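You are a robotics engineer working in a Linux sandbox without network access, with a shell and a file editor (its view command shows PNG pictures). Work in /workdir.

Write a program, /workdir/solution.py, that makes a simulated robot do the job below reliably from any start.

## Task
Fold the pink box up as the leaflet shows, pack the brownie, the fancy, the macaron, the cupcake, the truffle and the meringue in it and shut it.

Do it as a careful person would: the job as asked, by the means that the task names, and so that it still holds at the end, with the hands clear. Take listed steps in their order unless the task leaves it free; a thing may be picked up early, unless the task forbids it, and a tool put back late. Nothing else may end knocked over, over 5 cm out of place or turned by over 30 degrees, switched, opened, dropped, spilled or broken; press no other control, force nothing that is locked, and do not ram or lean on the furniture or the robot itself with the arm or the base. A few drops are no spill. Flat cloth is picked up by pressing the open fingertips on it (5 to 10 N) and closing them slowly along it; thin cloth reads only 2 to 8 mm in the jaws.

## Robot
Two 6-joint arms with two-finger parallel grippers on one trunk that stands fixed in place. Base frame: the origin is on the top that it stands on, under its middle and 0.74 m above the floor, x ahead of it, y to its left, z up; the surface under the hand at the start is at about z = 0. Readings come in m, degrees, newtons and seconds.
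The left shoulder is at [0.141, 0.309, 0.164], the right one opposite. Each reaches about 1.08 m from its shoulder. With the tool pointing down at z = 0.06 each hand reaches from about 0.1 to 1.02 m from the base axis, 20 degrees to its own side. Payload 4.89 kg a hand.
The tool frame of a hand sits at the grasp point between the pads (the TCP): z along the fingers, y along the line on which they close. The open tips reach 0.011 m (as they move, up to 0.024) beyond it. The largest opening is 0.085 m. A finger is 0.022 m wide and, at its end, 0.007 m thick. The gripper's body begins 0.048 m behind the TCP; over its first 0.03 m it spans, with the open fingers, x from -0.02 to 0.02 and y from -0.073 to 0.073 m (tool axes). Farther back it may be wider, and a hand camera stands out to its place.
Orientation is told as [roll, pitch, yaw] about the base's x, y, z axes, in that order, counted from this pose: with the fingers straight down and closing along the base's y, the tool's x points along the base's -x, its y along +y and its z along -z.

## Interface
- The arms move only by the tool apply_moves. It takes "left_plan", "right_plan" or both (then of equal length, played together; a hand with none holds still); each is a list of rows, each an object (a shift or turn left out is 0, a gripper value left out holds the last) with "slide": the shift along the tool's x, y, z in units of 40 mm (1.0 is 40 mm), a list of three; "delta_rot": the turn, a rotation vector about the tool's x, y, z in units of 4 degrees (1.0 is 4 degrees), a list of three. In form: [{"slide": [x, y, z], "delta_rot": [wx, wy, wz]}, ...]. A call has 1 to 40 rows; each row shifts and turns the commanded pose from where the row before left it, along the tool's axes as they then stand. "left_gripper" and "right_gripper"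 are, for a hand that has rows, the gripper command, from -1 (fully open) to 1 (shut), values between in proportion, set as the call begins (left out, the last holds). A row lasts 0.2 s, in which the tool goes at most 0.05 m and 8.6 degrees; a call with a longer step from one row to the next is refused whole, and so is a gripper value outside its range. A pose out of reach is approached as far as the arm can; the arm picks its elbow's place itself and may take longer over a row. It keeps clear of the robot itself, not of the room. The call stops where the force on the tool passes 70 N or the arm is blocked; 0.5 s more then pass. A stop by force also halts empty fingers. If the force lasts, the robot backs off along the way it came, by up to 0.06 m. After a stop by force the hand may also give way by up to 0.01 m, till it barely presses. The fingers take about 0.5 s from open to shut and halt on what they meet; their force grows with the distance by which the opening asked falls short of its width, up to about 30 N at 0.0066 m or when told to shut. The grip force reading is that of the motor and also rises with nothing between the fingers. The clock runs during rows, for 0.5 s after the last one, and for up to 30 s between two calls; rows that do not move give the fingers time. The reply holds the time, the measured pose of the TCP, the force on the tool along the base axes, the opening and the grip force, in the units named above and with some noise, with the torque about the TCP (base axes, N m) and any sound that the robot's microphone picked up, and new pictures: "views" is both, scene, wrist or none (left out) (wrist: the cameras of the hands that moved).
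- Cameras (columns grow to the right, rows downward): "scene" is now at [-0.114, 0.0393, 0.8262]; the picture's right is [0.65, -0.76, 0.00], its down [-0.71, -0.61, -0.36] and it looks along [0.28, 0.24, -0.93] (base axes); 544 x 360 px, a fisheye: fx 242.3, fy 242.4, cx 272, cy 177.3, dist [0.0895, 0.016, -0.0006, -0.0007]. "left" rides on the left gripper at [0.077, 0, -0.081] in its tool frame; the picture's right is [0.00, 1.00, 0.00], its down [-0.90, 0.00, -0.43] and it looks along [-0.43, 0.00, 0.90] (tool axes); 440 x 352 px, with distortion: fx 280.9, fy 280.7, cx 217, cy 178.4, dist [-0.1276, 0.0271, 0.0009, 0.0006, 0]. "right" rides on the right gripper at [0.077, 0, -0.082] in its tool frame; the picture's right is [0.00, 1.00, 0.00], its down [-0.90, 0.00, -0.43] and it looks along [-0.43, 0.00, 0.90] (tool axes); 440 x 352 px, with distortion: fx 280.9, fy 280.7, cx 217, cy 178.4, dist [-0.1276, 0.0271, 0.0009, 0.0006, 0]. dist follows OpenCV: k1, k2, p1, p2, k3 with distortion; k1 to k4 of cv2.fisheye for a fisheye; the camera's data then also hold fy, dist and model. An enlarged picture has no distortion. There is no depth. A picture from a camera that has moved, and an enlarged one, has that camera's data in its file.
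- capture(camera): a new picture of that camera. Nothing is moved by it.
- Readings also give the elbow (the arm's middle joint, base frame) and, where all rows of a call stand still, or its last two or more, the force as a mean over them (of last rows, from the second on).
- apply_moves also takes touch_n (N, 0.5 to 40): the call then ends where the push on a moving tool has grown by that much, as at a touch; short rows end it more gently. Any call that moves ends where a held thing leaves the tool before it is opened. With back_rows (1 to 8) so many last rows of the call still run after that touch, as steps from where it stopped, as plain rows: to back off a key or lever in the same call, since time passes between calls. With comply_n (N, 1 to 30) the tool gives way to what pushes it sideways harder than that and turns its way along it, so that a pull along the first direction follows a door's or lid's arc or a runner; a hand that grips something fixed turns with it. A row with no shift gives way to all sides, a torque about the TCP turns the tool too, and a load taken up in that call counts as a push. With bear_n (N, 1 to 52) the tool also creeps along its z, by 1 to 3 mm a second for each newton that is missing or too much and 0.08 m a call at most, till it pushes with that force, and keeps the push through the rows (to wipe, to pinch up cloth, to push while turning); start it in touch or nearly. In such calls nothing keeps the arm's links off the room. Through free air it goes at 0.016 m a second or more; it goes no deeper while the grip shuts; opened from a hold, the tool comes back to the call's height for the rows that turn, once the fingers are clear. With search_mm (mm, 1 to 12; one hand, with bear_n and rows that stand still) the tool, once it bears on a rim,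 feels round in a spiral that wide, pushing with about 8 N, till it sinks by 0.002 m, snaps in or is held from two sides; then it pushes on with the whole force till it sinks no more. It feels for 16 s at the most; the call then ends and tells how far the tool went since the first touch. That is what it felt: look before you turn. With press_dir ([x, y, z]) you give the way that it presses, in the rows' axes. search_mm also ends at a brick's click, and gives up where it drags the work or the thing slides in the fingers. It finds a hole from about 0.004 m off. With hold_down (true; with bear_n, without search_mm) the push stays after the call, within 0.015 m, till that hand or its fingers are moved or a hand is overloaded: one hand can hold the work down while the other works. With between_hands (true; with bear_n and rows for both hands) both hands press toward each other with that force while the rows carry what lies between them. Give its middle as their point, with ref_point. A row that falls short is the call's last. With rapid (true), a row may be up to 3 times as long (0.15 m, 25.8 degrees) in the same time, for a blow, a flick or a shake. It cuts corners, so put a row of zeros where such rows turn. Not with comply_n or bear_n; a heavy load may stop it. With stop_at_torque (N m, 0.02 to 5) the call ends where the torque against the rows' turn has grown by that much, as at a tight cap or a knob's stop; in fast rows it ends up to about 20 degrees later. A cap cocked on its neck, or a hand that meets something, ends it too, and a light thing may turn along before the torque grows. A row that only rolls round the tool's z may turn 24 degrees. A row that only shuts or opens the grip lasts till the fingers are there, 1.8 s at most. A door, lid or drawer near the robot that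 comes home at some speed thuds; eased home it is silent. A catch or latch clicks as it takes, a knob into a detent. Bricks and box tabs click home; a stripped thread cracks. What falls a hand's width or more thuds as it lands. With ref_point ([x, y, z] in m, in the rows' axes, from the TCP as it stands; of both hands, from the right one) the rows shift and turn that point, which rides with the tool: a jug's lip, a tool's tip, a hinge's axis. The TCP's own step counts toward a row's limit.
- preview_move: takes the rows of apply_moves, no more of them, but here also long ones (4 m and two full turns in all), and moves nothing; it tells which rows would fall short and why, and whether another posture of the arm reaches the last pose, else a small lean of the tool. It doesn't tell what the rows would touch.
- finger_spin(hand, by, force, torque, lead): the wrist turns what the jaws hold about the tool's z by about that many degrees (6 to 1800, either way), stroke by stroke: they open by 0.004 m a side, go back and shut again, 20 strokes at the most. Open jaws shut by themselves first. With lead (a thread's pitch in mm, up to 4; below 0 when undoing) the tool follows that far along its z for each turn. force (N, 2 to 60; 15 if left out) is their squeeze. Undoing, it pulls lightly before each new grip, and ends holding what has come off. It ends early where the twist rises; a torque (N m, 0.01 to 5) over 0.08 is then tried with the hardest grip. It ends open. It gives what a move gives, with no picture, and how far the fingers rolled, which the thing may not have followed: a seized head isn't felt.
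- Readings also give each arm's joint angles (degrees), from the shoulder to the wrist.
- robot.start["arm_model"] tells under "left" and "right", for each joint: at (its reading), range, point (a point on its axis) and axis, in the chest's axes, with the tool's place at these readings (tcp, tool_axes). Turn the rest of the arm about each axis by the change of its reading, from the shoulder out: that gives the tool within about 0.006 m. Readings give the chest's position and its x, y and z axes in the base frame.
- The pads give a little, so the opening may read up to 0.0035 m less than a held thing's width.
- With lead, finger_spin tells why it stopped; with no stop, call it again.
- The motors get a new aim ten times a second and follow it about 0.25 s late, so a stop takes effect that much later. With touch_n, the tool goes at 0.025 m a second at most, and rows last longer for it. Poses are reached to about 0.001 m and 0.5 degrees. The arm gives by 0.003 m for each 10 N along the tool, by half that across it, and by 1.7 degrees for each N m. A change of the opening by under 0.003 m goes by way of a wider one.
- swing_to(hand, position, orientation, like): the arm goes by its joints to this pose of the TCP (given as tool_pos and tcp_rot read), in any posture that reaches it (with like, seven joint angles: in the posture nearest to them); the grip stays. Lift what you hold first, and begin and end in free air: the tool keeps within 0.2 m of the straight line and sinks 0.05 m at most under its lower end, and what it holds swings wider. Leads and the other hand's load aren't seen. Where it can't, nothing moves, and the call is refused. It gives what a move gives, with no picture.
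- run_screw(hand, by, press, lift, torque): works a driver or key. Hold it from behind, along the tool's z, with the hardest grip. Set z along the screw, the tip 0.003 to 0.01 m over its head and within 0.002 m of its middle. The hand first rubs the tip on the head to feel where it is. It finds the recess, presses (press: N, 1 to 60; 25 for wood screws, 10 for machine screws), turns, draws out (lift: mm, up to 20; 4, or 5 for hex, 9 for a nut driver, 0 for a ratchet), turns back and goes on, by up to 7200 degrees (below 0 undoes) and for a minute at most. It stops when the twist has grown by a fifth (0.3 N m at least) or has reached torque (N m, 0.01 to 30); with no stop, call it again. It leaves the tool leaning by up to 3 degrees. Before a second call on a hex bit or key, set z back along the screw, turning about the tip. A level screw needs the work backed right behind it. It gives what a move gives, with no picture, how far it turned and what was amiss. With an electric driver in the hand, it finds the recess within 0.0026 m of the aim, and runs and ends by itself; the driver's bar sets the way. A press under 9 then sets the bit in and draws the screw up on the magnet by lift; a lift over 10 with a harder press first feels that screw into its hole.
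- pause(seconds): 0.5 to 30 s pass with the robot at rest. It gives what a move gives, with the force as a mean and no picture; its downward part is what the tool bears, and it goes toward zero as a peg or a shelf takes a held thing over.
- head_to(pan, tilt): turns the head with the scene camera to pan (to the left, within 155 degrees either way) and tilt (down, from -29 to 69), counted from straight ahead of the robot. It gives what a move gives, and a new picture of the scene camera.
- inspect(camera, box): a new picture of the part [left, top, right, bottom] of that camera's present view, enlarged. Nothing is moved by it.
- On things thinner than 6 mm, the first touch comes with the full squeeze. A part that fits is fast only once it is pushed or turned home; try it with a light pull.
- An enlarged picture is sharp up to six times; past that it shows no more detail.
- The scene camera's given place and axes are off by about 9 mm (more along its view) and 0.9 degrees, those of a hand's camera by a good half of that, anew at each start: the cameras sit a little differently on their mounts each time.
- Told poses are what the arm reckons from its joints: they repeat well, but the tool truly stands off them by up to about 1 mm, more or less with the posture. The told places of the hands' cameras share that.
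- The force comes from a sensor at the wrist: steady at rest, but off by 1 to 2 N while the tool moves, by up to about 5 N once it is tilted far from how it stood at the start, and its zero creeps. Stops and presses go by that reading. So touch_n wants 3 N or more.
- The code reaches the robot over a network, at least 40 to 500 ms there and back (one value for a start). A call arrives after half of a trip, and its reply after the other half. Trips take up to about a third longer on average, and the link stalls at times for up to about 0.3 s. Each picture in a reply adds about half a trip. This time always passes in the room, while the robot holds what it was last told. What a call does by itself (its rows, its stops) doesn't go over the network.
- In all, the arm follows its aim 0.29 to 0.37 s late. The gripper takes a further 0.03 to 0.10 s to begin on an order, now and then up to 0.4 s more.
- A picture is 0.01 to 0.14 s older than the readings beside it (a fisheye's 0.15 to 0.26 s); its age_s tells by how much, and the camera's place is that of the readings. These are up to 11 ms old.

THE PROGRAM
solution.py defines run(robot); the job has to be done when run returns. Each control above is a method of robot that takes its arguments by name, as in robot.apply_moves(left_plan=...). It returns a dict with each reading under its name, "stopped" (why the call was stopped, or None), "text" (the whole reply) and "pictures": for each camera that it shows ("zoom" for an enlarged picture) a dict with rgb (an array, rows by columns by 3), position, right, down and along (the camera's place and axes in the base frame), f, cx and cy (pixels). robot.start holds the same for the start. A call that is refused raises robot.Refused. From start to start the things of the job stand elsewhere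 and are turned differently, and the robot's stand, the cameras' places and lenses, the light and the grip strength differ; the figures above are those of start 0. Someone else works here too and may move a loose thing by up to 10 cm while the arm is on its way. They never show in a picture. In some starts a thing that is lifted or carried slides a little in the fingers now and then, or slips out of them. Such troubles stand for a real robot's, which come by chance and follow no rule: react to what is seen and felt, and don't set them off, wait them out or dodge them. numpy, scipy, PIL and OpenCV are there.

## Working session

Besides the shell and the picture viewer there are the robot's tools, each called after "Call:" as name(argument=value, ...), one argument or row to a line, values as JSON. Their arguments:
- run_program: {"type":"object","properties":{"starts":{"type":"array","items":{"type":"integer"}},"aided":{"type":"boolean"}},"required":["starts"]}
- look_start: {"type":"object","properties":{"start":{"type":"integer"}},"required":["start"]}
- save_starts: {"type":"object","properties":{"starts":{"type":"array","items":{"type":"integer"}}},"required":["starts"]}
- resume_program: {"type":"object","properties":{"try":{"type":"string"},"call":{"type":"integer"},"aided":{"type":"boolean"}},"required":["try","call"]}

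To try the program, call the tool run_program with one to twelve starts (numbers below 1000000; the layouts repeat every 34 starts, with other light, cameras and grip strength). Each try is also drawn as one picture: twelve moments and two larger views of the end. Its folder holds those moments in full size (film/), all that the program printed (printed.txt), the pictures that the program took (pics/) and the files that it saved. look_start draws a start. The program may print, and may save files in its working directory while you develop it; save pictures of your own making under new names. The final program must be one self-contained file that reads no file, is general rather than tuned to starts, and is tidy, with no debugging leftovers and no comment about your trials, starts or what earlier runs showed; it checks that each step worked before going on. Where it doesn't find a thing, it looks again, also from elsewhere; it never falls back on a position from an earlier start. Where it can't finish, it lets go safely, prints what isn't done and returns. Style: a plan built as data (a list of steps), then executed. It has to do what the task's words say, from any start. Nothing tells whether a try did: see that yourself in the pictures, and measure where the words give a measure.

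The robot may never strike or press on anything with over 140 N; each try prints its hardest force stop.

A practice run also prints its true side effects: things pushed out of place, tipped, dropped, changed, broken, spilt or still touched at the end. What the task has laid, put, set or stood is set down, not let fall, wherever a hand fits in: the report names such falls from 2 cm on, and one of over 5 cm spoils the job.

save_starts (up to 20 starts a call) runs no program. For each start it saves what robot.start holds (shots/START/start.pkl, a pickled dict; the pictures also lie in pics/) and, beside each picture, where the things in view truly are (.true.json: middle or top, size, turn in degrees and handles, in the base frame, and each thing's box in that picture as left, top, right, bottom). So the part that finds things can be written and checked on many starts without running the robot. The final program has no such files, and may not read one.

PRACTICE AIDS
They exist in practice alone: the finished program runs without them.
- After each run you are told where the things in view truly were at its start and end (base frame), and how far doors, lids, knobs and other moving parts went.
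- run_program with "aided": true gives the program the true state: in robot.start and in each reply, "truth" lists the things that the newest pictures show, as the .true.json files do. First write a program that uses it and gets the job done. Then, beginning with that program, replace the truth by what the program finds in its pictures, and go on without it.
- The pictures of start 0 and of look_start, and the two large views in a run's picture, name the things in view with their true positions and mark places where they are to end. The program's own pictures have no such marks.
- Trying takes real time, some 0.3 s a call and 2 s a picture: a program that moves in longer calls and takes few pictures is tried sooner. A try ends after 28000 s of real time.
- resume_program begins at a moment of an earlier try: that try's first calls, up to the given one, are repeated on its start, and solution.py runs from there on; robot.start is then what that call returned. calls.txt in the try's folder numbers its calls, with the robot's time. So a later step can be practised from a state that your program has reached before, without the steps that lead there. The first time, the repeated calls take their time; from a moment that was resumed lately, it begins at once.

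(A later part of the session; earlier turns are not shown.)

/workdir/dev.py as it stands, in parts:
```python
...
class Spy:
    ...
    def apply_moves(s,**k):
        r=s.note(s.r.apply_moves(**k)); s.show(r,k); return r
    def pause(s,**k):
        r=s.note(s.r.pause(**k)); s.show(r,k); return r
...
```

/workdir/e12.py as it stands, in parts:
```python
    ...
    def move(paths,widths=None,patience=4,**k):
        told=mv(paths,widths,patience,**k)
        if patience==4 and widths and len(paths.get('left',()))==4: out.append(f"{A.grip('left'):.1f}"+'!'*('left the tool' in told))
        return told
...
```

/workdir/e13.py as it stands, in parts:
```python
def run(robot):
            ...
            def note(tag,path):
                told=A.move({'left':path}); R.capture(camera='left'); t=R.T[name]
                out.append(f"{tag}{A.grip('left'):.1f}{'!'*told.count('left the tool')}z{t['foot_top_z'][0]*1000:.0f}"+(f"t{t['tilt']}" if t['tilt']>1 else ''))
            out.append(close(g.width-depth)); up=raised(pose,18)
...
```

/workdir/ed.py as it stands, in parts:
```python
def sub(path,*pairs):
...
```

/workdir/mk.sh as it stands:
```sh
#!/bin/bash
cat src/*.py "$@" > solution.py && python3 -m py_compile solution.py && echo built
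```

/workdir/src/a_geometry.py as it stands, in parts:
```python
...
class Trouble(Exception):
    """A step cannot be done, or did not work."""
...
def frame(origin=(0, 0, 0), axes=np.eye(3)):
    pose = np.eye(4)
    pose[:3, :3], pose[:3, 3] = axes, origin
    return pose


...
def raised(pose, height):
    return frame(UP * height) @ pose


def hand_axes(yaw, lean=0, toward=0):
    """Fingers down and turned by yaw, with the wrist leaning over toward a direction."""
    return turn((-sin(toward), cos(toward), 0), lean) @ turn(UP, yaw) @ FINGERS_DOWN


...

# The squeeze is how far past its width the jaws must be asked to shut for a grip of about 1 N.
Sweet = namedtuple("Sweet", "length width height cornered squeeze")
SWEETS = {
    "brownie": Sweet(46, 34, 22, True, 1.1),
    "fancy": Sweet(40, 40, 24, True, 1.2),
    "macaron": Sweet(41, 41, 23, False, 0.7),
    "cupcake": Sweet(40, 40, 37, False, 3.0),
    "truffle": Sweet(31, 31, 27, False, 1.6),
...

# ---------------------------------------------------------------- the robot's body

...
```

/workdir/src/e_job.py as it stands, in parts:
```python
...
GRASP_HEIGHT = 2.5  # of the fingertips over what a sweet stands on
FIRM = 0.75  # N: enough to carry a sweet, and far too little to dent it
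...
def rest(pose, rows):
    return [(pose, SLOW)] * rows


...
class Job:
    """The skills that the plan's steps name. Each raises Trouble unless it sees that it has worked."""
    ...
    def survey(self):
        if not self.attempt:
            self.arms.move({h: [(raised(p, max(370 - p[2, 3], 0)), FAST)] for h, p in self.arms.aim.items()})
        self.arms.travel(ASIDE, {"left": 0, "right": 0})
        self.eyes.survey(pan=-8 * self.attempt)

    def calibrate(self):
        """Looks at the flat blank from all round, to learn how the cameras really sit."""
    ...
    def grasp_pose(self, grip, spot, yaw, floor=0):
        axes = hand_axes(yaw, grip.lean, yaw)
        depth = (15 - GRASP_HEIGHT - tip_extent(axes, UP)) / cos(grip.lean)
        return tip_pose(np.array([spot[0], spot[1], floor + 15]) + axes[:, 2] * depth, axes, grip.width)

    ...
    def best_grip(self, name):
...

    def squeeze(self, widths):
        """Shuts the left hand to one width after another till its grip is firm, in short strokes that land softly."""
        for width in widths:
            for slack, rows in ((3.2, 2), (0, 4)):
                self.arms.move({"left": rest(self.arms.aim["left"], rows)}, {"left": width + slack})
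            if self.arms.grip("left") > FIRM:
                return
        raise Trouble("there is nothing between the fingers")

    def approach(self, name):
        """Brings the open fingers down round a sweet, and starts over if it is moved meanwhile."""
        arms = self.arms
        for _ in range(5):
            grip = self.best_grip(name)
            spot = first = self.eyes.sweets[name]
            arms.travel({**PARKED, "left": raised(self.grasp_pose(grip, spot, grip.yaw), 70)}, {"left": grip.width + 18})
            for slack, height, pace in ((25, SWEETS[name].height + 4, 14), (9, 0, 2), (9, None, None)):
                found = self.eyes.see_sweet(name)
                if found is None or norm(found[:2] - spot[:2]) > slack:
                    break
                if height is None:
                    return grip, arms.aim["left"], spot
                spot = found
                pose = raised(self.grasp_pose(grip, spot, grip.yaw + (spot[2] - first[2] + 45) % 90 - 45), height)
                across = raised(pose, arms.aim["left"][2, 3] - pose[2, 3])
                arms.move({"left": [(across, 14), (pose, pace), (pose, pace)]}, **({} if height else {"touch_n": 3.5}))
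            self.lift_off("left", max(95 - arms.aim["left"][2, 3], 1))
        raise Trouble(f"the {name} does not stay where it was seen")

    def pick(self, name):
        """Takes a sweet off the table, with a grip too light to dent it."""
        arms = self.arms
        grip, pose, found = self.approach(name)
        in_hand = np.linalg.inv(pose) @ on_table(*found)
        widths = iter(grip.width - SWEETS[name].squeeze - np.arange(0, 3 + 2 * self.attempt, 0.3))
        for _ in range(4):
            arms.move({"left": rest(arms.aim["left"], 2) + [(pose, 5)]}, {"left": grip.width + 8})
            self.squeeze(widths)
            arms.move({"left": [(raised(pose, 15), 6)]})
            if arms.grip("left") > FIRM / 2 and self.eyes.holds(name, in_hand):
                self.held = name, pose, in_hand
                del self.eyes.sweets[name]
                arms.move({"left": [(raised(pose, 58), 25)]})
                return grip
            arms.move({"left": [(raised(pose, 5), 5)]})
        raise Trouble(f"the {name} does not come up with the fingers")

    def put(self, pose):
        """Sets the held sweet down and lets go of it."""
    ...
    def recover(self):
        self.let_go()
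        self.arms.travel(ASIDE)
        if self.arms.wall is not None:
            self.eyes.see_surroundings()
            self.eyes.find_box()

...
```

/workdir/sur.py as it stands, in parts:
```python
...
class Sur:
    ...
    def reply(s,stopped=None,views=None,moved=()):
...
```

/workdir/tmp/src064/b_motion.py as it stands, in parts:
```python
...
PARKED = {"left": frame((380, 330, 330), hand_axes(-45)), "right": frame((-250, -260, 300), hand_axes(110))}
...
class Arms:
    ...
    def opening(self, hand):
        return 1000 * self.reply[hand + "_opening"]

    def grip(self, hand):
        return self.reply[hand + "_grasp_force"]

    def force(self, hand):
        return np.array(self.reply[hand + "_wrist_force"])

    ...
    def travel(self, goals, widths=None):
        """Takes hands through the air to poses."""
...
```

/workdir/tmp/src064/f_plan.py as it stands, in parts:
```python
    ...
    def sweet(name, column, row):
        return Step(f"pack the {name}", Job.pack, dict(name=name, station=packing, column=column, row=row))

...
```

Call:
run_program(
  starts=[13,52,46],
  aided=true,
)

```text
start 13: the program ran to its end; ended at 302 s after 165 calls; force stops 0; side effects: taste brownie broken; picture: runs/067_start13/film.png
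truly, at the start (base frame, m): pink box middle [0.126, -0.188, 0.001], turned 175.0 degrees; brownie middle [0.107, 0.155, 0.011], turned 66.0 degrees; pink box inside top [0.126, -0.189, 0.002], turned 175.0 degrees; fancy middle [0.317, 0.209, 0.012], turned 62.0 degrees; macaron middle [0.28, -0.005, 0.012], turned 11.0 degrees; cupcake middle [0.541, 0.238, 0.018], turned -91.0 degrees; truffle middle [0.434, 0.228, 0.013], turned -178.0 degrees; meringue middle [0.221, 0.064, 0.016], turned 4.0 degrees; leaflet middle [0.471, -0.105, 0.133], turned -89.0 degrees; pink box left front ear middle [0.262, -0.094, 0.001], turned to -0.0 degrees (shut 90.0, open 0.0); pink box left side middle [0.252, -0.2, 0.001], turned to 0.0 degrees (shut 90.0, open 0.0); plug middle [0.25, 0.34, 0.014], turned -168.0 degrees
truly, at the end (base frame, m): pink box middle [0.126, -0.188, 0.001], turned 175.0 degrees; brownie middle [0.117, 0.148, 0.009], turned 62.0 degrees; pink box inside top [0.126, -0.189, 0.002], turned 175.0 degrees; fancy middle [0.317, 0.209, 0.012], turned 62.0 degrees; macaron middle [0.28, -0.005, 0.012], turned 11.0 degrees; cupcake middle [0.542, 0.238, 0.018], turned -91.0 degrees; truffle middle [0.434, 0.228, 0.013], turned -178.0 degrees; meringue middle [0.221, 0.064, 0.016], turned 4.0 degrees; plug middle [0.25, 0.34, 0.014], turned -168.0 degrees; leaflet middle [0.471, -0.105, 0.133], turned -89.0 degrees; pink box right back ear middle [-0.01, -0.281, 0.001], turned to 0.0 degrees (shut 90.0, open 0.0); pink box right side middle [-0.001, -0.176, 0.001], turned to 0.0 degrees (shut 90.0, open 0.0); pink box right lid wing middle [-0.012, -0.387, 0.001], turned to 0.0 degrees (shut 90.0, open 0.0); pink box right front ear middle [0.01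, -0.07, 0.001], turned to -0.0 degrees (shut 90.0, open 0.0); pink box left front ear middle [0.262, -0.094, 0.001], turned to -0.0 degrees (shut 90.0, open 0.0)
truly, parts that move: pink box left front ear turns from 90 (shut) to 0 (open) degrees: -0 at the start, -0 to -0 on the way, -0 at the end; pink box left side turns from 90 (shut) to 0 (open) degrees: 0 at the start, 0 to 0 on the way, 0 at the end; pink box right back ear turns from 90 (shut) to 0 (open) degrees: 0 at the start, 0 to 0 on the way, 0 at the end; pink box right side turns from 90 (shut) to 0 (open) degrees: 0 at the start, 0 to 0 on the way, 0 at the end; pink box right lid wing turns from 90 (shut) to 0 (open) degrees: 0 at the start, 0 to 0 on the way, 0 at the end; pink box right front ear turns from 90 (shut) to 0 (open) degrees: -0 at the start, -0 to -0 on the way, -0 at the end; pink box inner wall turns from 90 (shut) to 0 (open) degrees: -0 at the start, -0 to -0 on the way, -0 at the end; pink box wall top turns from 90 (shut) to 0 (open) degrees: -0 at the start, -0 to -0 on the way, -0 at the end
brownie 1.2 0 1.5 L1.3z18 [0.9,1.2,0.8,0.7,1.1,1.1] R1.4z18 S1.0z18 S0.7z18 Y1.3z18 Y1.1z17 T1.0z16 T0.6z16 probe 1.0 1.2
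brownie 3.5 0 0.0! L0.0z0 [0.1,0.0,0.0,0.1,0.0,0.0] R0.1z0 S0.1z0 S0.1z0 Y0.1z0 Y0.3z0 T0.3z0 T0.1z0 probe 0.0 4.3
cupcake 3.1 -12 2.9 L0.8z17 [2.2,0.9,1.4,1.6,0.8,0.8] R1.5z17 S0.8z17 S0.8z17 Y0.9z17 Y1.2z16 T1.6z17 T1.3z17 probe 0.0 0.6
cupcake 4.3 -12 2.5 L2.5z17 [2.7,2.2,2.3,2.1,2.6,2.0] R2.3z17 S2.5z17 S2.8z18 Y2.4z17 Y2.2z17 T2.5z17 T2.8z17 probe 2.0 0.8

start 52: the program ran to its end; ended at 300 s after 167 calls; force stops 0; side effects: none; picture: runs/067_start52/film.png
truly, at the start (base frame, m): pink box middle [0.092, -0.182, 0.001], turned -172.0 degrees; brownie middle [0.228, 0.225, 0.011], turned 176.0 degrees; pink box inside top [0.093, -0.183, 0.002], turned -172.0 degrees; fancy middle [0.067, 0.112, 0.012], turned 93.0 degrees; macaron middle [0.28, 0.151, 0.012], turned -132.0 degrees; cupcake middle [0.401, 0.09, 0.018], turned -172.0 degrees; truffle middle [0.423, 0.311, 0.013], turned 19.0 degrees; meringue middle [0.359, 0.429, 0.016], turned -18.0 degrees; leaflet middle [0.446, -0.232, 0.133], turned -83.0 degrees; pink box left front ear middle [0.203, -0.059, 0.001], turned to -0.0 degrees (shut 90.0, open 0.0); plug middle [0.25, 0.34, 0.014], turned -168.0 degrees; pink box left side middle [0.218, -0.164, 0.001], turned to 0.0 degrees (shut 90.0, open 0.0)
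truly, at the end (base frame, m): pink box middle [0.092, -0.182, 0.001], turned -172.0 degrees; brownie middle [0.231, 0.225, 0.011], turned 176.0 degrees; pink box inside top [0.093, -0.183, 0.002], turned -172.0 degrees; fancy middle [0.067, 0.112, 0.012], turned 93.0 degrees; macaron middle [0.28, 0.151, 0.012], turned -132.0 degrees; cupcake middle [0.401, 0.09, 0.018], turned -171.0 degrees; truffle middle [0.423, 0.311, 0.013], turned 19.0 degrees; meringue middle [0.359, 0.429, 0.016], turned -18.0 degrees; pink box left front ear middle [0.203, -0.059, 0.001], turned to -0.0 degrees (shut 90.0, open 0.0); plug middle [0.25, 0.34, 0.014], turned -168.0 degrees; leaflet middle [0.446, -0.232, 0.133], turned -83.0 degrees; pink box left side middle [0.218, -0.164, 0.001], turned to 0.0 degrees (shut 90.0, open 0.0); pink box inner wall middle [0.07, -0.021, 0.001], turned to -0.0 degrees (shut 90.0, open 0.0); pink box wall top middle [0.073, -0.049, 0.001], turned to -0.0 degrees (shut 90.0, open 0.0); pink box right side middle [-0.033, -0.2, 0.001], turned to 0.0 degrees (shut 90.0, open 0.0); pink box front wall middle [0.077, -0.077, 0.001], turned to -0.0 degrees (shut 90.0, open 0.0)
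truly, parts that move: pink box left front ear turns from 90 (shut) to 0 (open) degrees: -0 at the start, -0 to -0 on the way, -0 at the end; pink box left side turns from 90 (shut) to 0 (open) degrees: 0 at the start, 0 to 0 on the way, 0 at the end; pink box right side turns from 90 (shut) to 0 (open) degrees: 0 at the start, 0 to 0 on the way, 0 at the end; pink box right back ear turns from 90 (shut) to 0 (open) degrees: 0 at the start, 0 to 0 on the way, 0 at the end; pink box right front ear turns from 90 (shut) to 0 (open) degrees: -0 at the start, -0 to -0 on the way, -0 at the end; pink box right lid wing turns from 90 (shut) to 0 (open) degrees: 0 at the start, 0 to 0 on the way, 0 at the end; pink box inner wall turns from 90 (shut) to 0 (open) degrees: -0 at the start, -0 to -0 on the way, -0 at the end; pink box wall top turns from 90 (shut) to 0 (open) degrees: -0 at the start, -0 to -0 on the way, -0 at the end
brownie 1.2 12 0.5 L0.6z17 [0.7,0.7,1.1,0.7,0.7,0.1] R0.8z13t4 S0.9z12t4 S1.2z11t5 Y1.0z10t5 Y0.7z10t5 T0.7z9t7 T1.0z7t8 probe 1.0 1.0
brownie 3.5 12 2.0 L1.3z18 [1.6,2.1,2.2,1.9,1.8,2.1] R1.9z18 S1.8z18 S1.9z18 Y2.4z17 Y2.2z18 T1.9z18 T1.9z18 probe 0.5 1.6
cupcake 3.1 0 1.7 L0.7z18 [1.2,1.1,1.1,1.3,0.8,0.5] R1.1z18 S0.8z18 S0.9z18 Y0.7z17 Y0.7z18 T0.7z18 T0.7z18 probe 1.5 0.7
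cupcake 4.3 0 2.3 L1.9z17 [2.6,2.1,2.7,2.6,2.4,2.7] R2.3z17 S2.9z18 S2.6z17 Y2.5z17 Y2.9z17 T2.2z17 T2.7z17 probe 1.0 0.6

start 46: the program ran to its end; ended at 363 s after 173 calls; force stops 0; side effects: none; picture: runs/067_start46/film.png
truly, at the start (base frame, m): pink box middle [0.053, -0.201, 0.001], turned 143.0 degrees; brownie middle [0.491, 0.07, 0.011], turned -133.0 degrees; pink box inside top [0.052, -0.202, 0.002], turned 143.0 degrees; fancy middle [0.054, 0.222, 0.012], turned -143.0 degrees; macaron middle [0.271, 0.167, 0.012], turned 96.0 degrees; cupcake middle [0.486, 0.461, 0.018], turned 132.0 degrees; truffle middle [0.375, 0.184, 0.013], turned 108.0 degrees; meringue middle [0.36, 0.376, 0.016], turned -93.0 degrees; leaflet middle [0.383, -0.267, 0.133], turned -96.0 degrees; pink box left front ear middle [0.218, -0.193, 0.001], turned to -0.0 degrees (shut 90.0, open 0.0); pink box inner wall middle [0.151, -0.072, 0.001], turned to -0.0 degrees (shut 90.0, open 0.0); pink box wall top middle [0.134, -0.094, 0.001], turned to -0.0 degrees (shut 90.0, open 0.0)
truly, at the end (base frame, m): pink box middle [0.053, -0.201, 0.001], turned 143.0 degrees; brownie middle [0.492, 0.069, 0.011], turned -133.0 degrees; pink box inside top [0.052, -0.202, 0.002], turned 143.0 degrees; fancy middle [0.054, 0.222, 0.012], turned -143.0 degrees; macaron middle [0.271, 0.167, 0.012], turned 96.0 degrees; cupcake middle [0.486, 0.46, 0.018], turned 132.0 degrees; truffle middle [0.375, 0.184, 0.013], turned 108.0 degrees; meringue middle [0.36, 0.376, 0.016], turned -93.0 degrees; pink box right lid wing middle [-0.169, -0.297, 0.001], turned to 0.0 degrees (shut 90.0, open 0.0); pink box right back ear middle [-0.112,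 -0.207, 0.001], turned to 0.0 degrees (shut 90.0, open 0.0); pink box lid middle [-0.074, -0.366, 0.001], turned to 0.0 degrees (shut 90.0, open 0.0); pink box lid flap middle [-0.133, -0.444, 0.001], turned to 0.0 degrees (shut 90.0, open 0.0); pink box back wall middle [-0.012, -0.285, 0.001], turned to -0.0 degrees (shut 90.0, open 0.0); pink box right side middle [-0.048, -0.124, 0.001], turned to 0.0 degrees (shut 90.0, open 0.0); pink box left lid wing middle [0.018, -0.44, 0.001], turned to 0.0 degrees (shut 90.0, open 0.0)
truly, parts that move: pink box left front ear turns from 90 (shut) to 0 (open) degrees: -0 at the start, -0 to -0 on the way, -0 at the end; pink box inner wall turns from 90 (shut) to 0 (open) degrees: -0 at the start, -0 to -0 on the way, -0 at the end; pink box wall top turns from 90 (shut) to 0 (open) degrees: -0 at the start, -0 to -0 on the way, -0 at the end; pink box right lid wing turns from 90 (shut) to 0 (open) degrees: 0 at the start, 0 to 0 on the way, 0 at the end; pink box right back ear turns from 90 (shut) to 0 (open) degrees: 0 at the start, 0 to 0 on the way, 0 at the end; pink box lid turns from 90 (shut) to 0 (open) degrees: 0 at the start, 0 to 0 on the way, 0 at the end; pink box lid flap turns from 90 (shut) to 0 (open) degrees: 0 at the start, 0 to 0 on the way, 0 at the end; pink box back wall turns from 90 (shut) to 0 (open) degrees: -0 at the start, -0 to -0 on the way, -0 at the end
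brownie 1.2 0 0.9 L0.9z19 [1.2,1.0,1.0,0.7,1.6,1.3] R1.3z19 S1.2z18 S1.3z18 Y0.7z18 Y1.3z18 T0.5z16 T1.3z15 probe 0.5 0.5
brownie 3.5 0 2.4 L2.7z18 [2.1,2.4,2.8,1.8,2.6,3.1] R1.8z18 S2.2z18 S3.2z18 Y2.3z18 Y2.6z18 T2.8z18 T2.9z18 probe 0.5 1.0
cupcake 3.1 0 0.3 L0.8z18 [1.1,0.5,0.2,0.1,1.4,0.9] R1.1z18 S0.4z17 S0.1z18 Y0.3z17 Y0.2z18 T0.6z18 T0.2z17 probe 2.5 0.7
cupcake 4.3 0 0.9 L0.6z17 [0.9,0.9,1.3,1.2,1.0,0.8] R0.6z17 S0.8z18 S1.0z18 Y0.6z18 Y0.8z18 T1.0z18 T1.2z18 probe 2.0 0.3
```

```bash
cd /workdir
tail -25 runs/059_start1/solution.py; cat runs/059_start1/printed.txt runs/059_start13/printed.txt | cut -c1-260
```

```text
    def pause(s,**k):
        r=s.note(s.r.pause(**k)); s.show(r,k); return r
    def preview_move(s,**k):
        r=s.r.preview_move(**k)
        if 'short' in r['text']: print('  preview:',re.sub(r'row (\d+, )+','',r['text'])[:110].replace('\n',' '))
        return r
    def __getattr__(s,n):
        f=getattr(s.r,n); return lambda **k:s.note(f(**k))

def run(robot):
    R=Spy(robot,True); job=Job(R); A=job.arms; E=job.eyes; job.survey()
    for name,first,step,top in (('meringue',40.4,.3,14),('macaron',40.6,.5,5),('truffle',29.6,.6,5)):
        t=R.T.get(name)
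        if not t: continue
        E.sweets[name]=np.array([t['centre'][0]*1000,t['centre'][1]*1000,t['yaw']]); g=job.best_grip(name)
        if name=='meringue': g=g._replace(yaw=g.yaw+int(t['centre'][0]*1000)%4*9)
        pose=job.grasp_pose(g,E.sweets[name],g.yaw)
        A.travel({**PARKED,'left':raised(pose,70)},{'left':58}); A.move({'left':[(pose,10)]}); out=[]
        R.show=lambda r,k:None
        for w in first-step*np.arange(14):
            told=A.move({'left':rest(pose,1)},{'left':w+4.5})+A.move({'left':rest(pose,1)},{'left':w}); f0=A.reply['left_grasp_force']
            r=R.pause(seconds=.5); f=r['left_grasp_force']; out.append(f'{w:.1f}:{f0:.1f}/{f:.1f}'+('!' if 'heard' in told else ''))
            if f>top or 'heard' in told: break
        R.capture(camera='left'); print(name,'lean',g.lean,'rel',round(g.yaw-t['yaw']),'turned',R.T[name]['yaw']-t['yaw'],*out,re.findall('heard.*',told))
        A.move({'left':rest(pose,2)+[(raised(pose,70),20)]},{'left':58})
meringue lean 12 rel 294 turned 1.0 40.4:0.0/0.0 40.1:0.1/0.0 39.8:0.0/0.0 39.5:0.1/0.2 39.2:1.3/1.3 38.9:0.8/0.2 38.6:1.8/2.4 38.3:2.6/2.6 38.0:3.2/3.1 37.7:3.2/4.0 37.4:5.4/5.4 37.1:4.0/4.3 36.8:5.3/5.6 36.5:6.4/6.5 []
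macaron lean 0 rel 45 turned 0.0 40.6:1.8/1.5 40.1:0.2/0.8 39.6:2.1/2.2 39.1:2.0/3.1 38.6:5.4/5.9 []
truffle lean 0 rel 345 turned 1.0 29.6:0.1/0.0 29.0:1.1/1.0 28.4:2.2/1.6 27.8:2.8/2.3 27.2:1.3/1.0 26.6:2.3/2.4 26.0:3.0/3.2 25.4:5.3/4.9 24.8:6.0/6.2 []
meringue lean 0 rel 9 turned 7.0 40.4:0.1/0.0 40.1:0.1/0.0 39.8:0.1/0.2 39.5:0.0/0.0 39.2:0.1/0.0 38.9:0.1/0.0 38.6:0.0/0.0 38.3:0.1/0.0 38.0:0.0/0.1 37.7:0.1/0.1 37.4:0.2/0.0 37.1:0.1/0.0 36.8:0.2/0.1 36.5:0.1/0.0 []
macaron lean 0 rel 0 turned 0.0 40.6:0.4/0.2 40.1:0.5/0.3 39.6:2.3/2.0 39.1:2.9/3.2 38.6:4.3/4.5 38.1:6.3/5.9 []
truffle lean 0 rel 195 turned 0.0 29.6:0.1/0.1 29.0:1.6/1.7 28.4:2.3/2.5 27.8:3.0/3.0 27.2:0.4/0.6 26.6:0.8/1.4 26.0:2.6/2.6 25.4:2.8/3.2 24.8:2.1/1.7 24.2:2.7/2.6 23.6:2.5/2.3 23.0:2.1/2.4 22.4:6.1/6.8 []
```

```bash
cd /workdir && cat > e14.py <<'E'

def run(robot):
    R=Spy(robot,True); job=Job(R); A=job.arms; E=job.eyes; job.survey(); R.show=lambda r,k:None
    try: print(R.apply_moves(left_plan=[{'gripper':.2}])['text'][:80])
    except R.Refused as e: print(e)
    for name,depth,press in (('brownie',3.5,5),('cupcake',4.3,3),('truffle',2.8,5),('fancy',2,3),('macaron',1.5,7),('meringue',0,0)):
        if name not in R.T: continue
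        for _ in range(2):
            t=R.T[name]; E.sweets[name]=np.array([t['centre'][0]*1000,t['centre'][1]*1000,t['yaw']]); g=job.best_grip(name); pose=job.grasp_pose(g,E.sweets[name],g.yaw)
            A.travel({**PARKED,'left':raised(pose,70)},{'left':g.width+18}); A.move({'left':[(raised(pose,40),10)]*3}); R.capture(camera='left')
            if R.T[name]['centre']==t['centre']: break
        A.move({'left':[(pose,10)]}); out=[]; A.move({'left':rest(pose,2)},{'left':g.width+8})
        if not press:
            r=R.finger_spin(hand='left',by=-6,force=2,lead=-.5); print(r['text'][:700],r['left_opening'],r['left_grasp_force']); break
        low=raised(pose,-GRASP_HEIGHT-press); w=g.width-depth
        for i in range(10):
            try:
                A.move({'left':rest(pose,2)+[(low,2),(low,2)]},{'left':w+depth+2}); f=A.force('left')[2]; o0=A.opening('left')
                A.move({'left':rest(low,1)},{'left':w}); o,g1=A.opening('left'),A.grip('left')
                told=A.move({'left':[(pose,1)]+rest(pose,2)})
                out.append(f"[F{f:.0f} {o0:.1f}>{o:.1f}/{g1:.1f}>{A.opening('left'):.1f}]"*(i<2)+f"{A.grip('left'):.1f}"+'!'*told.count('left the tool'))
            except Trouble as t: out.append(str(t)[:90]); A.move({'left':[(pose,3)]})
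        print(name,w,g.lean,*out)
        A.move({'left':rest(pose,2)+[(raised(pose,70),20)]},{'left':g.width+18}); R.capture(camera='left')
E
./mk.sh dev.py e14.py
```

```text
built
```

Call:
run_program(
  starts=[13,46],
  aided=true,
)

```text
start 13: the program ran to its end; ended at 398 s after 218 calls; force stops 4, the hardest at 70 N; side effects: taste meringue broken; picture: runs/068_start13/film.png
truly, at the start (base frame, m): pink box middle [0.126, -0.188, 0.001], turned 175.0 degrees; brownie middle [0.107, 0.155, 0.011], turned 66.0 degrees; pink box inside top [0.126, -0.189, 0.002], turned 175.0 degrees; fancy middle [0.317, 0.209, 0.012], turned 62.0 degrees; macaron middle [0.28, -0.005, 0.012], turned 11.0 degrees; cupcake middle [0.541, 0.238, 0.018], turned -91.0 degrees; truffle middle [0.434, 0.228, 0.013], turned -178.0 degrees; meringue middle [0.221, 0.064, 0.016], turned 4.0 degrees; leaflet middle [0.471, -0.105, 0.133], turned -89.0 degrees; pink box left front ear middle [0.262, -0.094, 0.001], turned to -0.0 degrees (shut 90.0, open 0.0); pink box left side middle [0.252, -0.2, 0.001], turned to 0.0 degrees (shut 90.0, open 0.0); plug middle [0.25, 0.34, 0.014], turned -168.0 degrees
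truly, at the end (base frame, m): pink box middle [0.126, -0.188, 0.001], turned 175.0 degrees; brownie middle [0.107, 0.156, 0.011], turned 66.0 degrees; pink box inside top [0.126, -0.189, 0.002], turned 175.0 degrees; fancy middle [0.315, 0.21, 0.012], turned 62.0 degrees; macaron middle [0.28, -0.004, 0.012], turned 11.0 degrees; cupcake middle [0.541, 0.237, 0.018], turned -91.0 degrees; truffle middle [0.435, 0.228, 0.013], turned -179.0 degrees; meringue middle [0.221, 0.064, 0.016], turned 10.0 degrees; pink box inner wall middle [0.141, -0.027, 0.001], turned to -0.0 degrees (shut 90.0, open 0.0); pink box wall top middle [0.139, -0.055, 0.001], turned to -0.0 degrees (shut 90.0, open 0.0); pink box left front ear middle [0.262, -0.094, 0.001], turned to -0.0 degrees (shut 90.0, open 0.0); pink box front wall middle [0.136, -0.083, 0.001], turned to -0.0 degrees (shut 90.0, open 0.0); pink box right front ear middle [0.01, -0.07, 0.001], turned to -0.0 degrees (shut 90.0, open 0.0); pink box left side middle [0.252, -0.2, 0.001], turned to 0.0 degrees (shut 90.0, open 0.0); plug middle [0.25, 0.34, 0.014], turned -168.0 degrees; leaflet middle [0.471, -0.105, 0.133], turned -89.0 degrees
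truly, parts that move: pink box left front ear turns from 90 (shut) to 0 (open) degrees: -0 at the start, -0 to -0 on the way, -0 at the end; pink box left side turns from 90 (shut) to 0 (open) degrees: 0 at the start, 0 to 0 on the way, 0 at the end; pink box right back ear turns from 90 (shut) to 0 (open) degrees: 0 at the start, 0 to 0 on the way, 0 at the end; pink box right side turns from 90 (shut) to 0 (open) degrees: 0 at the start, 0 to 0 on the way, 0 at the end; pink box right lid wing turns from 90 (shut) to 0 (open) degrees: 0 at the start, 0 to 0 on the way, 0 at the end; pink box right front ear turns from 90 (shut) to 0 (open) degrees: -0 at the start, -0 to -0 on the way, -0 at the end; pink box inner wall turns from 90 (shut) to 0 (open) degrees: -0 at the start, -0 to -0 on the way, -0 at the end; pink box wall top turns from 90 (shut) to 0 (open) degrees: -0 at the start, -0 to -0 on the way, -0 at the end
a row must be an object with the names that the interface gives
brownie 30.5 0 [F16 35.9>30.8/1.4>30.8]1.4 [F18 36.7>29.6/8.8>28.5]4.4 1.4! a move was cut short: stopped in row 1 (left hand): the force on the tool passed its limit 2.6 0.6 0.3! 1.8 a move was cut short: stopped in row 1 (left hand): the force on the tool passed its limit 1.7
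cupcake 35.7 -12 [F8 42.5>37.1/4.3>36.3]1.1 [F8 42.1>34.7/6.6>33.9]3.7 1.6 0.9 3.0 1.8 0.9 2.3 1.0 2.9
truffle 28.2 0 [F15 33.5>28.5/3.2>28.1]2.6 [F17 33.1>28.1/8.1>27.7]5.7 7.5 5.3 5.9 6.0 0.4 8.4 1.0 1.1
fancy 38 0 a move was cut short: stopped in row 1 (left hand): the force on the tool passed its limit [F10 42.1>37.8/2.4>37.8]2.3 0.6 3.6 4.5 1.7 3.5 4.7 5.1 0.1
macaron 39.5 0 a move was cut short: stopped in row 1 (left hand): the force on the tool passed its limit [F20 44.1>39.8/13.3>40.6]1.9! 1.4! 4.9 0.6! 1.7 7.6 4.7 3.0 0.9
time_s: 397.9
left_tool_pos: [0.2203, 0.0644, 0.0262]
left_tcp_rot: [0.0, -0.1, -80.0]
left_wrist_force: [0.0, -0.3, 0.4]
left_mean force: [-0.16, -0.04, 0.88]
left_moment: [0.05, -0.01, 0.0]
left_opening: 0.0316
left_grasp_force: 0.0
left_joint angles: [45.6, 5.2, 0.0, 139.4, 144.7, 90.0, -34.4]
left_elbow: [0.0821, 0.3878, 0.587]
right_tool_pos: [-0.2499, -0.2598, 0.2995]
right_tcp_rot: [-0.4, 0.0, 110.1]
right_wrist_force: [0.1, 0.6, -0.4]
right_mean force: [0.18, 0.77, -0.07]
right_moment: [-0.08, 0.03, -0.01]
right_opening: 0.0
right_grasp_force: 26.8
right_joint angles: [130.4, -23.3, 0.0, 115.2, 91.7, 90.3, 20.2]
right_elbow: [0.164, -0.553, 0.5542]
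chest position: [-0.0, -0.0001, 0.1 0.0316 0.0

start 46: the program ran to its end; ended at 455 s after 208 calls; force stops 0; side effects: taste meringue broken; picture: runs/068_start46/film.png
truly, at the start (base frame, m): pink box middle [0.053, -0.201, 0.001], turned 143.0 degrees; brownie middle [0.491, 0.07, 0.011], turned -133.0 degrees; pink box inside top [0.052, -0.202, 0.002], turned 143.0 degrees; fancy middle [0.054, 0.222, 0.012], turned -143.0 degrees; macaron middle [0.271, 0.167, 0.012], turned 96.0 degrees; cupcake middle [0.486, 0.461, 0.018], turned 132.0 degrees; truffle middle [0.375, 0.184, 0.013], turned 108.0 degrees; meringue middle [0.36, 0.376, 0.016], turned -93.0 degrees; leaflet middle [0.383, -0.267, 0.133], turned -96.0 degrees; pink box left front ear middle [0.218, -0.193, 0.001], turned to -0.0 degrees (shut 90.0, open 0.0); pink box inner wall middle [0.151, -0.072, 0.001], turned to -0.0 degrees (shut 90.0, open 0.0); pink box wall top middle [0.134, -0.094, 0.001], turned to -0.0 degrees (shut 90.0, open 0.0)
truly, at the end (base frame, m): pink box middle [0.053, -0.201, 0.001], turned 143.0 degrees; brownie middle [0.491, 0.069, 0.011], turned -133.0 degrees; pink box inside top [0.052, -0.202, 0.002], turned 143.0 degrees; fancy middle [0.054, 0.222, 0.012], turned -143.0 degrees; macaron middle [0.271, 0.166, 0.012], turned 95.0 degrees; cupcake middle [0.486, 0.46, 0.018], turned 132.0 degrees; truffle middle [0.373, 0.184, 0.013], turned 107.0 degrees; meringue middle [0.359, 0.376, 0.016], turned -87.0 degrees; plug middle [0.2, 0.39, 0.014], turned -168.0 degrees; pink box right lid wing middle [-0.169, -0.297, 0.001], turned to 0.0 degrees (shut 90.0, open 0.0); pink box right back ear middle [-0.112, -0.207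, 0.001], turned to 0.0 degrees (shut 90.0, open 0.0); pink box lid middle [-0.074, -0.366, 0.001], turned to 0.0 degrees (shut 90.0, open 0.0); pink box lid flap middle [-0.133, -0.444, 0.001], turned to 0.0 degrees (shut 90.0, open 0.0); pink box back wall middle [-0.012, -0.285, 0.001], turned to -0.0 degrees (shut 90.0, open 0.0); pink box right side middle [-0.048, -0.124, 0.001], turned to 0.0 degrees (shut 90.0, open 0.0); pink box left lid wing middle [0.018, -0.44, 0.001], turned to 0.0 degrees (shut 90.0, open 0.0)
truly, parts that move: pink box left front ear turns from 90 (shut) to 0 (open) degrees: -0 at the start, -0 to -0 on the way, -0 at the end; pink box inner wall turns from 90 (shut) to 0 (open) degrees: -0 at the start, -0 to -0 on the way, -0 at the end; pink box wall top turns from 90 (shut) to 0 (open) degrees: -0 at the start, -0 to -0 on the way, -0 at the end; pink box right lid wing turns from 90 (shut) to 0 (open) degrees: 0 at the start, 0 to 0 on the way, 0 at the end; pink box right back ear turns from 90 (shut) to 0 (open) degrees: 0 at the start, 0 to 0 on the way, 0 at the end; pink box lid turns from 90 (shut) to 0 (open) degrees: 0 at the start, 0 to 0 on the way, 0 at the end; pink box lid flap turns from 90 (shut) to 0 (open) degrees: 0 at the start, 0 to 0 on the way, 0 at the end; pink box back wall turns from 90 (shut) to 0 (open) degrees: -0 at the start, -0 to -0 on the way, -0 at the end
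a row must be an object with the names that the interface gives
brownie 30.5 0 [F10 36.9>28.5/6.6>27.9]5.1 [F12 36.3>31.2/1.3>31.2]1.7 5.2 5.3 3.0 1.1 1.7! 1.4 1.4 2.6
cupcake 35.7 0 [F11 42.3>35.1/6.3>34.5]1.8 [F11 42.3>33.9/6.9>33.3]2.9 0.7 2.9 2.8 2.7 0.5 3.3 2.3 3.0
truffle 28.2 0 [F17 33.6>28.5/7.0>27.9]4.6 [F17 33.6>28.5/8.3>27.9]6.4 5.4 3.1 4.8 1.2 5.5 1.1 1.3 3.1
fancy 38 20 [F19 42.9>37.2/3.7>36.9]2.4 [F14 42.0>37.2/5.2>36.9]2.8 0.1 0.0 1.9 0.1 2.3 3.6 2.9 0.1
macaron 39.5 0 [F16 43.5>41.7/5.5>41.7]5.2 [F15 44.1>41.7/6.3>41.7]5.8 6.1 5.9 5.4 5.7 5.2 5.5 5.7 5.8
time_s: 454.7
left_tool_pos: [0.3586, 0.3753, 0.0265]
left_tcp_rot: [0.1, 0.0, -87.0]
left_wrist_force: [-0.2, 0.0, 0.0]
left_mean force: [-0.13, -0.26, 0.2]
left_moment: [-0.01, -0.03, -0.02]
left_opening: 0.0285
left_grasp_force: 0.0
left_joint angles: [-17.9, -8.4, 0.0, 152.1, 143.8, 89.9, -104.9]
left_elbow: [0.0029, 0.3942, 0.5851]
right_tool_pos: [-0.2514, -0.259, 0.2999]
right_tcp_rot: [0.0, 0.2, 109.9]
right_wrist_force: [0.6, 0.0, 0.1]
right_mean force: [0.45, -0.04, 0.14]
right_moment: [0.0, 0.08, 0.0]
right_opening: 0.0
right_grasp_force: 35.8
right_joint angles: [130.2, -23.2, 0.0, 115.0, 91.6, 89.9, 20.3]
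right_elbow: [0.1629, -0.5521, 0.5549]
chest position: [-0.0001, 0.0, 0.16 0.0285 0.0
```

```bash
cd /workdir
cat > e15.py <<'E'

def run(robot):
    R=Spy(robot,True); job=Job(R); A=job.arms; E=job.eyes; job.survey(); R.show=lambda r,k:None
    print('strength',A.grip('left')); p=A.aim['left']; out=[]
    for w in (40,39.5,39,39,38,36.5,37,38,34,33.9,33.8):
        t=A.reply['time_s']; A.move({'left':rest(p,1)},{'left':w}); out.append(f"{w}:{A.opening('left'):.1f}/{A.reply['time_s']-t:.1f}s")
    print(*out)
    for name in SWEETS:
        if name not in R.T: continue
        for _ in range(2):
            t=R.T[name]; E.sweets[name]=np.array([t['centre'][0]*1000,t['centre'][1]*1000,t['yaw']]); g=job.best_grip(name); pose=job.grasp_pose(g,E.sweets[name],g.yaw)
            A.travel({**PARKED,'left':raised(pose,70)},{'left':g.width+18}); A.move({'left':[(raised(pose,40),10)]*3}); R.capture(camera='left')
            if R.T[name]['centre']==t['centre']: break
        A.move({'left':[(pose,10)]}); out=[]; A.move({'left':rest(pose,2)},{'left':g.width+4})
        for d in np.arange(0,6,.4):
            told=A.move({'left':rest(pose,1)},{'left':g.width-d}); f=np.mean([R.pause(seconds=.5)['left_grasp_force'] for _ in range(3)])
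            out.append(f"{f:.1f}"+'!'*told.count('left the tool'))
            if f>(2.5 if name=='meringue' else 4): break
        print(name,g.lean,*out,A.opening('left'))
        A.move({'left':rest(pose,2)+[(raised(pose,70),20)]},{'left':g.width+18}); R.capture(camera='left')
E
./mk.sh dev.py e15.py
```

```text
built
```

Call:
run_program(
  starts=[56,46],
  aided=true,
)

```text
start 56: the program ran to its end; ended at 386 s after 343 calls; force stops 0; side effects: none; picture: runs/069_start56/film.png
truly, at the start (base frame, m): pink box middle [0.169, -0.246, 0.001], turned 169.0 degrees; brownie middle [0.429, 0.138, 0.011], turned 128.0 degrees; pink box inside top [0.169, -0.248, 0.002], turned 169.0 degrees; fancy middle [0.238, 0.053, 0.012], turned -110.0 degrees; macaron middle [0.266, 0.125, 0.012], turned 164.0 degrees; cupcake middle [0.322, 0.02, 0.018], turned -16.0 degrees; truffle middle [0.462, 0.258, 0.013], turned -1.0 degrees; meringue middle [0.278, 0.218, 0.016], turned -57.0 degrees; leaflet middle [0.457, -0.342, 0.133], turned -88.0 degrees; pink box left front ear middle [0.314, -0.165, 0.001], turned to -0.0 degrees (shut 90.0, open 0.0); pink box left side middle [0.294, -0.27, 0.001], turned to 0.0 degrees (shut 90.0, open 0.0); plug middle [0.25, 0.34, 0.014], turned -168.0 degrees; pink box left back ear middle [0.275, -0.373, 0.001], turned to 0.0 degrees (shut 90.0, open 0.0)
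truly, at the end (base frame, m): pink box middle [0.169, -0.246, 0.001], turned 169.0 degrees; brownie middle [0.429, 0.138, 0.011], turned 128.0 degrees; pink box inside top [0.169, -0.248, 0.002], turned 169.0 degrees; fancy middle [0.238, 0.053, 0.012], turned -110.0 degrees; macaron middle [0.266, 0.124, 0.012], turned 164.0 degrees; cupcake middle [0.322, 0.02, 0.018], turned -16.0 degrees; meringue middle [0.278, 0.218, 0.016], turned -57.0 degrees; plug middle [0.25, 0.34, 0.014], turned -168.0 degrees; pink box inner wall middle [0.199, -0.087, 0.001], turned to -0.0 degrees (shut 90.0, open 0.0); pink box wall top middle [0.194, -0.115, 0.001], turned to -0.0 degrees (shut 90.0, open 0.0); pink box front wall middle [0.189, -0.143, 0.001], turned to -0.0 degrees (shut 90.0, open 0.0); pink box left front ear middle [0.314, -0.165, 0.001], turned to -0.0 degrees (shut 90.0, open 0.0); pink box right front ear middle [0.065, -0.118, 0.001], turned to -0.0 degrees (shut 90.0, open 0.0); pink box right back ear middle [0.025, -0.326, 0.001], turned to 0.0 degrees (shut 90.0, open 0.0); pink box right side middle [0.045, -0.223, 0.001], turned to 0.0 degrees (shut 90.0, open 0.0); pink box right lid wing middle [0.014, -0.432, 0.001], turned to 0.0 degrees (shut 90.0, open 0.0)
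truly, parts that move: pink box left front ear turns from 90 (shut) to 0 (open) degrees: -0 at the start, -0 to -0 on the way, -0 at the end; pink box left side turns from 90 (shut) to 0 (open) degrees: 0 at the start, 0 to 0 on the way, 0 at the end; pink box left back ear turns from 90 (shut) to 0 (open) degrees: 0 at the start, 0 to 0 on the way, 0 at the end; pink box right side turns from 90 (shut) to 0 (open) degrees: 0 at the start, 0 to 0 on the way, 0 at the end; pink box right lid wing turns from 90 (shut) to 0 (open) degrees: 0 at the start, 0 to 0 on the way, 0 at the end; pink box right back ear turns from 90 (shut) to 0 (open) degrees: 0 at the start, 0 to 0 on the way, 0 at the end; pink box inner wall turns from 90 (shut) to 0 (open) degrees: -0 at the start, -0 to -0 on the way, -0 at the end; pink box wall top turns from 90 (shut) to 0 (open) degrees: -0 at the start, -0 to -0 on the way, -0 at the end
strength 15.8
40:40.0/6.4s 39.5:40.0/0.9s 39:40.0/0.9s 39:40.0/0.8s 38:38.0/1.6s 36.5:36.4/1.4s 37:36.4/0.9s 38:38.4/1.5s 34:34.4/0.9s 33.9:34.4/0.9s 33.8:34.4/0.9s
brownie 0 0.0 0.1 0.1 0.9 1.3 0.8! 1.0 0.9! 0.8 0.8 2.5 2.4 2.7 2.3 2.3! 29.6
fancy 0 0.1 0.1 1.3 1.2 1.0 2.6! 3.6 3.6 4.9 38.4
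macaron 0 0.1 0.1 0.0 0.0 1.7 3.5 3.7 5.4 40.0
cupcake 0 0.0 0.0 0.1 0.0 0.0 0.4 0.3 0.4 0.7! 0.7 1.0 1.8 1.7 1.7 2.3 36.0
truffle 0 0.0 0.0 0.1 0.1 0.0 0.1 1.4 1.5 2.9 2.8 2.4 4.8 28.8
meringue 0 0.1 0.0 0.0 0.0 0.1 0.0 1.4 1.6 3.7 38.0

start 46: the program ran to its end; ended at 586 s after 422 calls; force stops 0; side effects: taste fancy broken; taste brownie broken; taste meringue broken; picture: runs/069_start46/film.png
truly, at the start (base frame, m): pink box middle [0.053, -0.201, 0.001], turned 143.0 degrees; brownie middle [0.491, 0.07, 0.011], turned -133.0 degrees; pink box inside top [0.052, -0.202, 0.002], turned 143.0 degrees; fancy middle [0.054, 0.222, 0.012], turned -143.0 degrees; macaron middle [0.271, 0.167, 0.012], turned 96.0 degrees; cupcake middle [0.486, 0.461, 0.018], turned 132.0 degrees; truffle middle [0.375, 0.184, 0.013], turned 108.0 degrees; meringue middle [0.36, 0.376, 0.016], turned -93.0 degrees; leaflet middle [0.383, -0.267, 0.133], turned -96.0 degrees; pink box left front ear middle [0.218, -0.193, 0.001], turned to -0.0 degrees (shut 90.0, open 0.0); pink box inner wall middle [0.151, -0.072, 0.001], turned to -0.0 degrees (shut 90.0, open 0.0); pink box wall top middle [0.134, -0.094, 0.001], turned to -0.0 degrees (shut 90.0, open 0.0)
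truly, at the end (base frame, m): pink box middle [0.053, -0.201, 0.001], turned 143.0 degrees; brownie middle [0.491, 0.07, 0.011], turned -133.0 degrees; pink box inside top [0.052, -0.202, 0.002], turned 143.0 degrees; fancy middle [0.054, 0.222, 0.012], turned -143.0 degrees; macaron middle [0.207, 0.129, 0.012], turned 96.0 degrees; cupcake middle [0.486, 0.461, 0.018], turned 132.0 degrees; truffle middle [0.375, 0.184, 0.013], turned 108.0 degrees; meringue middle [0.36, 0.376, 0.016], turned -93.0 degrees; plug middle [0.2, 0.39, 0.014], turned -168.0 degrees; pink box right lid wing middle [-0.169, -0.297, 0.001], turned to 0.0 degrees (shut 90.0, open 0.0); pink box right back ear middle [-0.112, -0.207, 0.001], turned to 0.0 degrees (shut 90.0, open 0.0); pink box lid middle [-0.074, -0.366, 0.001], turned to 0.0 degrees (shut 90.0, open 0.0); pink box lid flap middle [-0.133, -0.444, 0.001], turned to 0.0 degrees (shut 90.0, open 0.0); pink box back wall middle [-0.012, -0.285, 0.001], turned to -0.0 degrees (shut 90.0, open 0.0); pink box right side middle [-0.048, -0.124, 0.001], turned to 0.0 degrees (shut 90.0, open 0.0); pink box left lid wing middle [0.018, -0.44, 0.001], turned to 0.0 degrees (shut 90.0, open 0.0)
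truly, parts that move: pink box left front ear turns from 90 (shut) to 0 (open) degrees: -0 at the start, -0 to -0 on the way, -0 at the end; pink box inner wall turns from 90 (shut) to 0 (open) degrees: -0 at the start, -0 to -0 on the way, -0 at the end; pink box wall top turns from 90 (shut) to 0 (open) degrees: -0 at the start, -0 to -0 on the way, -0 at the end; pink box right lid wing turns from 90 (shut) to 0 (open) degrees: 0 at the start, 0 to 0 on the way, 0 at the end; pink box right back ear turns from 90 (shut) to 0 (open) degrees: 0 at the start, 0 to 0 on the way, 0 at the end; pink box lid turns from 90 (shut) to 0 (open) degrees: 0 at the start, 0 to 0 on the way, 0 at the end; pink box lid flap turns from 90 (shut) to 0 (open) degrees: 0 at the start, 0 to 0 on the way, 0 at the end; pink box back wall turns from 90 (shut) to 0 (open) degrees: -0 at the start, -0 to -0 on the way, -0 at the end
strength 35.2
40:39.9/7.5s 39.5:39.9/1.2s 39:39.9/1.2s 39:39.9/1.2s 38:38.4/1.6s 36.5:36.0/1.9s 37:37.5/1.9s 38:37.5/1.2s 34:34.5/1.8s 33.9:34.5/1.3s 33.8:34.5/1.2s
brownie 0 0.1 0.1 0.1 1.0 1.2 0.7 1.1 1.5 1.6 1.4 1.5 0.1! 0.0 0.9 1.0 29.7
fancy -20 0.0 0.1 0.9 1.4! 1.3 3.3 3.7 3.8 2.5! 2.1 2.3 0.4! 0.7 0.6 0.8 35.7
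macaron 0 0.1 0.1 0.5 0.3 0.9 0.9! 1.8 1.1 1.1 2.3 2.4 2.5 5.8 37.5
cupcake 0 0.1 0.0 0.1 0.1 0.1 0.1 0.5 0.6 0.5 0.7 0.6 0.7 1.5 1.6 1.7 35.1
truffle 0 0.0 0.0 0.0 0.1 1.9 2.1 2.1 1.8 1.4! 1.4 1.4 3.3! 5.9 27.599999999999998
meringue 0 0.5 0.4 0.6 0.0! 0.1 0.0 0.0 0.0 0.1 0.0 0.0 0.1 0.5 0.5 0.9 35.1
```

```bash
cd /workdir
python3 - <<'E'
from ed import sub
sub('src/a_geometry.py',('# The squeeze is how far','# ---------------------------------------------------------------- the robot\'s body'),'''# The squeeze is how far past its width the jaws are first asked to shut. The grip, in N, is enough to carry it.
Sweet = namedtuple("Sweet", "length width height cornered squeeze grip")
SWEETS = {
    "brownie": Sweet(46, 34, 22, True, 2.6, 1.1),
    "fancy": Sweet(40, 40, 24, True, 1.1, 0.9),
    "macaron": Sweet(41, 41, 23, False, 0.3, 0.8),
    "cupcake": Sweet(40, 40, 37, False, 4.0, 1.2),
    "truffle": Sweet(31, 31, 27, False, 1.5, 0.9),
    "meringue": Sweet(40, 40, 31, False, 0.6, 0.7),
}

''')
sub('src/e_job.py',('FIRM = ','Grip ='),'',
('    def squeeze(self, widths):','    def approach('),'''    def squeeze(self, widths, enough):
        """Shuts the left hand to one width after another till its grip is firm, in short strokes that land softly."""
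        arms = self.arms
        for width in widths:
            for slack in (3.2, 0):
                arms.move({"left": rest(arms.aim["left"], 2)}, {"left": width + slack})
            if arms.steady_grip("left") > enough:
                return
            enough *= 0.96
        raise Trouble("there is nothing between the fingers")

''',
'''        arms = self.arms
        grip, pose, found = self.approach(name)''','''        arms, sweet = self.arms, SWEETS[name]
        grip, pose, found = self.approach(name)''',
'iter(grip.width - SWEETS[name].squeeze -','iter(grip.width - sweet.squeeze -',
'self.squeeze(widths)','self.squeeze(widths, sweet.grip)',
'arms.grip("left") > FIRM / 2','arms.steady_grip("left") > sweet.grip / 2.5')
sub('src/b_motion.py','''    def force(self, hand):''','''    def steady_grip(self, hand):
        return np.median([self.robot.pause(seconds=0.5)[hand + "_grasp_force"] for _ in range(3)])

    def force(self, hand):''')
E
cat > e12.py <<'E'

def run(robot):
    R=Spy(robot,True); job=Job(R); A=job.arms; E=job.eyes; job.survey(); job.calibrate(); R.show=lambda r,k:None
    sg=A.steady_grip; out=[]; print('strength',A.grip('left'))
    def steady(h):
        f=sg(h); out.append(f'{f:.1f}'); return f
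    A.steady_grip=steady
    for name in SWEETS:
        out.clear()
        for again in range(2):
            try:
                g=job.pick(name); pose=job.held[1]; out[-1]='L'+out[-1]
                for _ in range(4 if name in('brownie','cupcake') else 1):
                    A.travel({'left':frame((130,-150,130),hand_axes(-60))}); A.travel({'left':raised(pose,58)})
                R.capture(camera='left'); s=58-R.T[name]['foot_top_z'][0]*1000
                out.append(f"C{sg('left'):.1f}"+f' s{s:.0f}'*(s>2)+' |'); job.put(pose)
            except Trouble as t:
                out.append(str(t)); job.held=None; job.recover()
        print(name[:2],*out)
E
./mk.sh dev.py e12.py
```

```text
built
```

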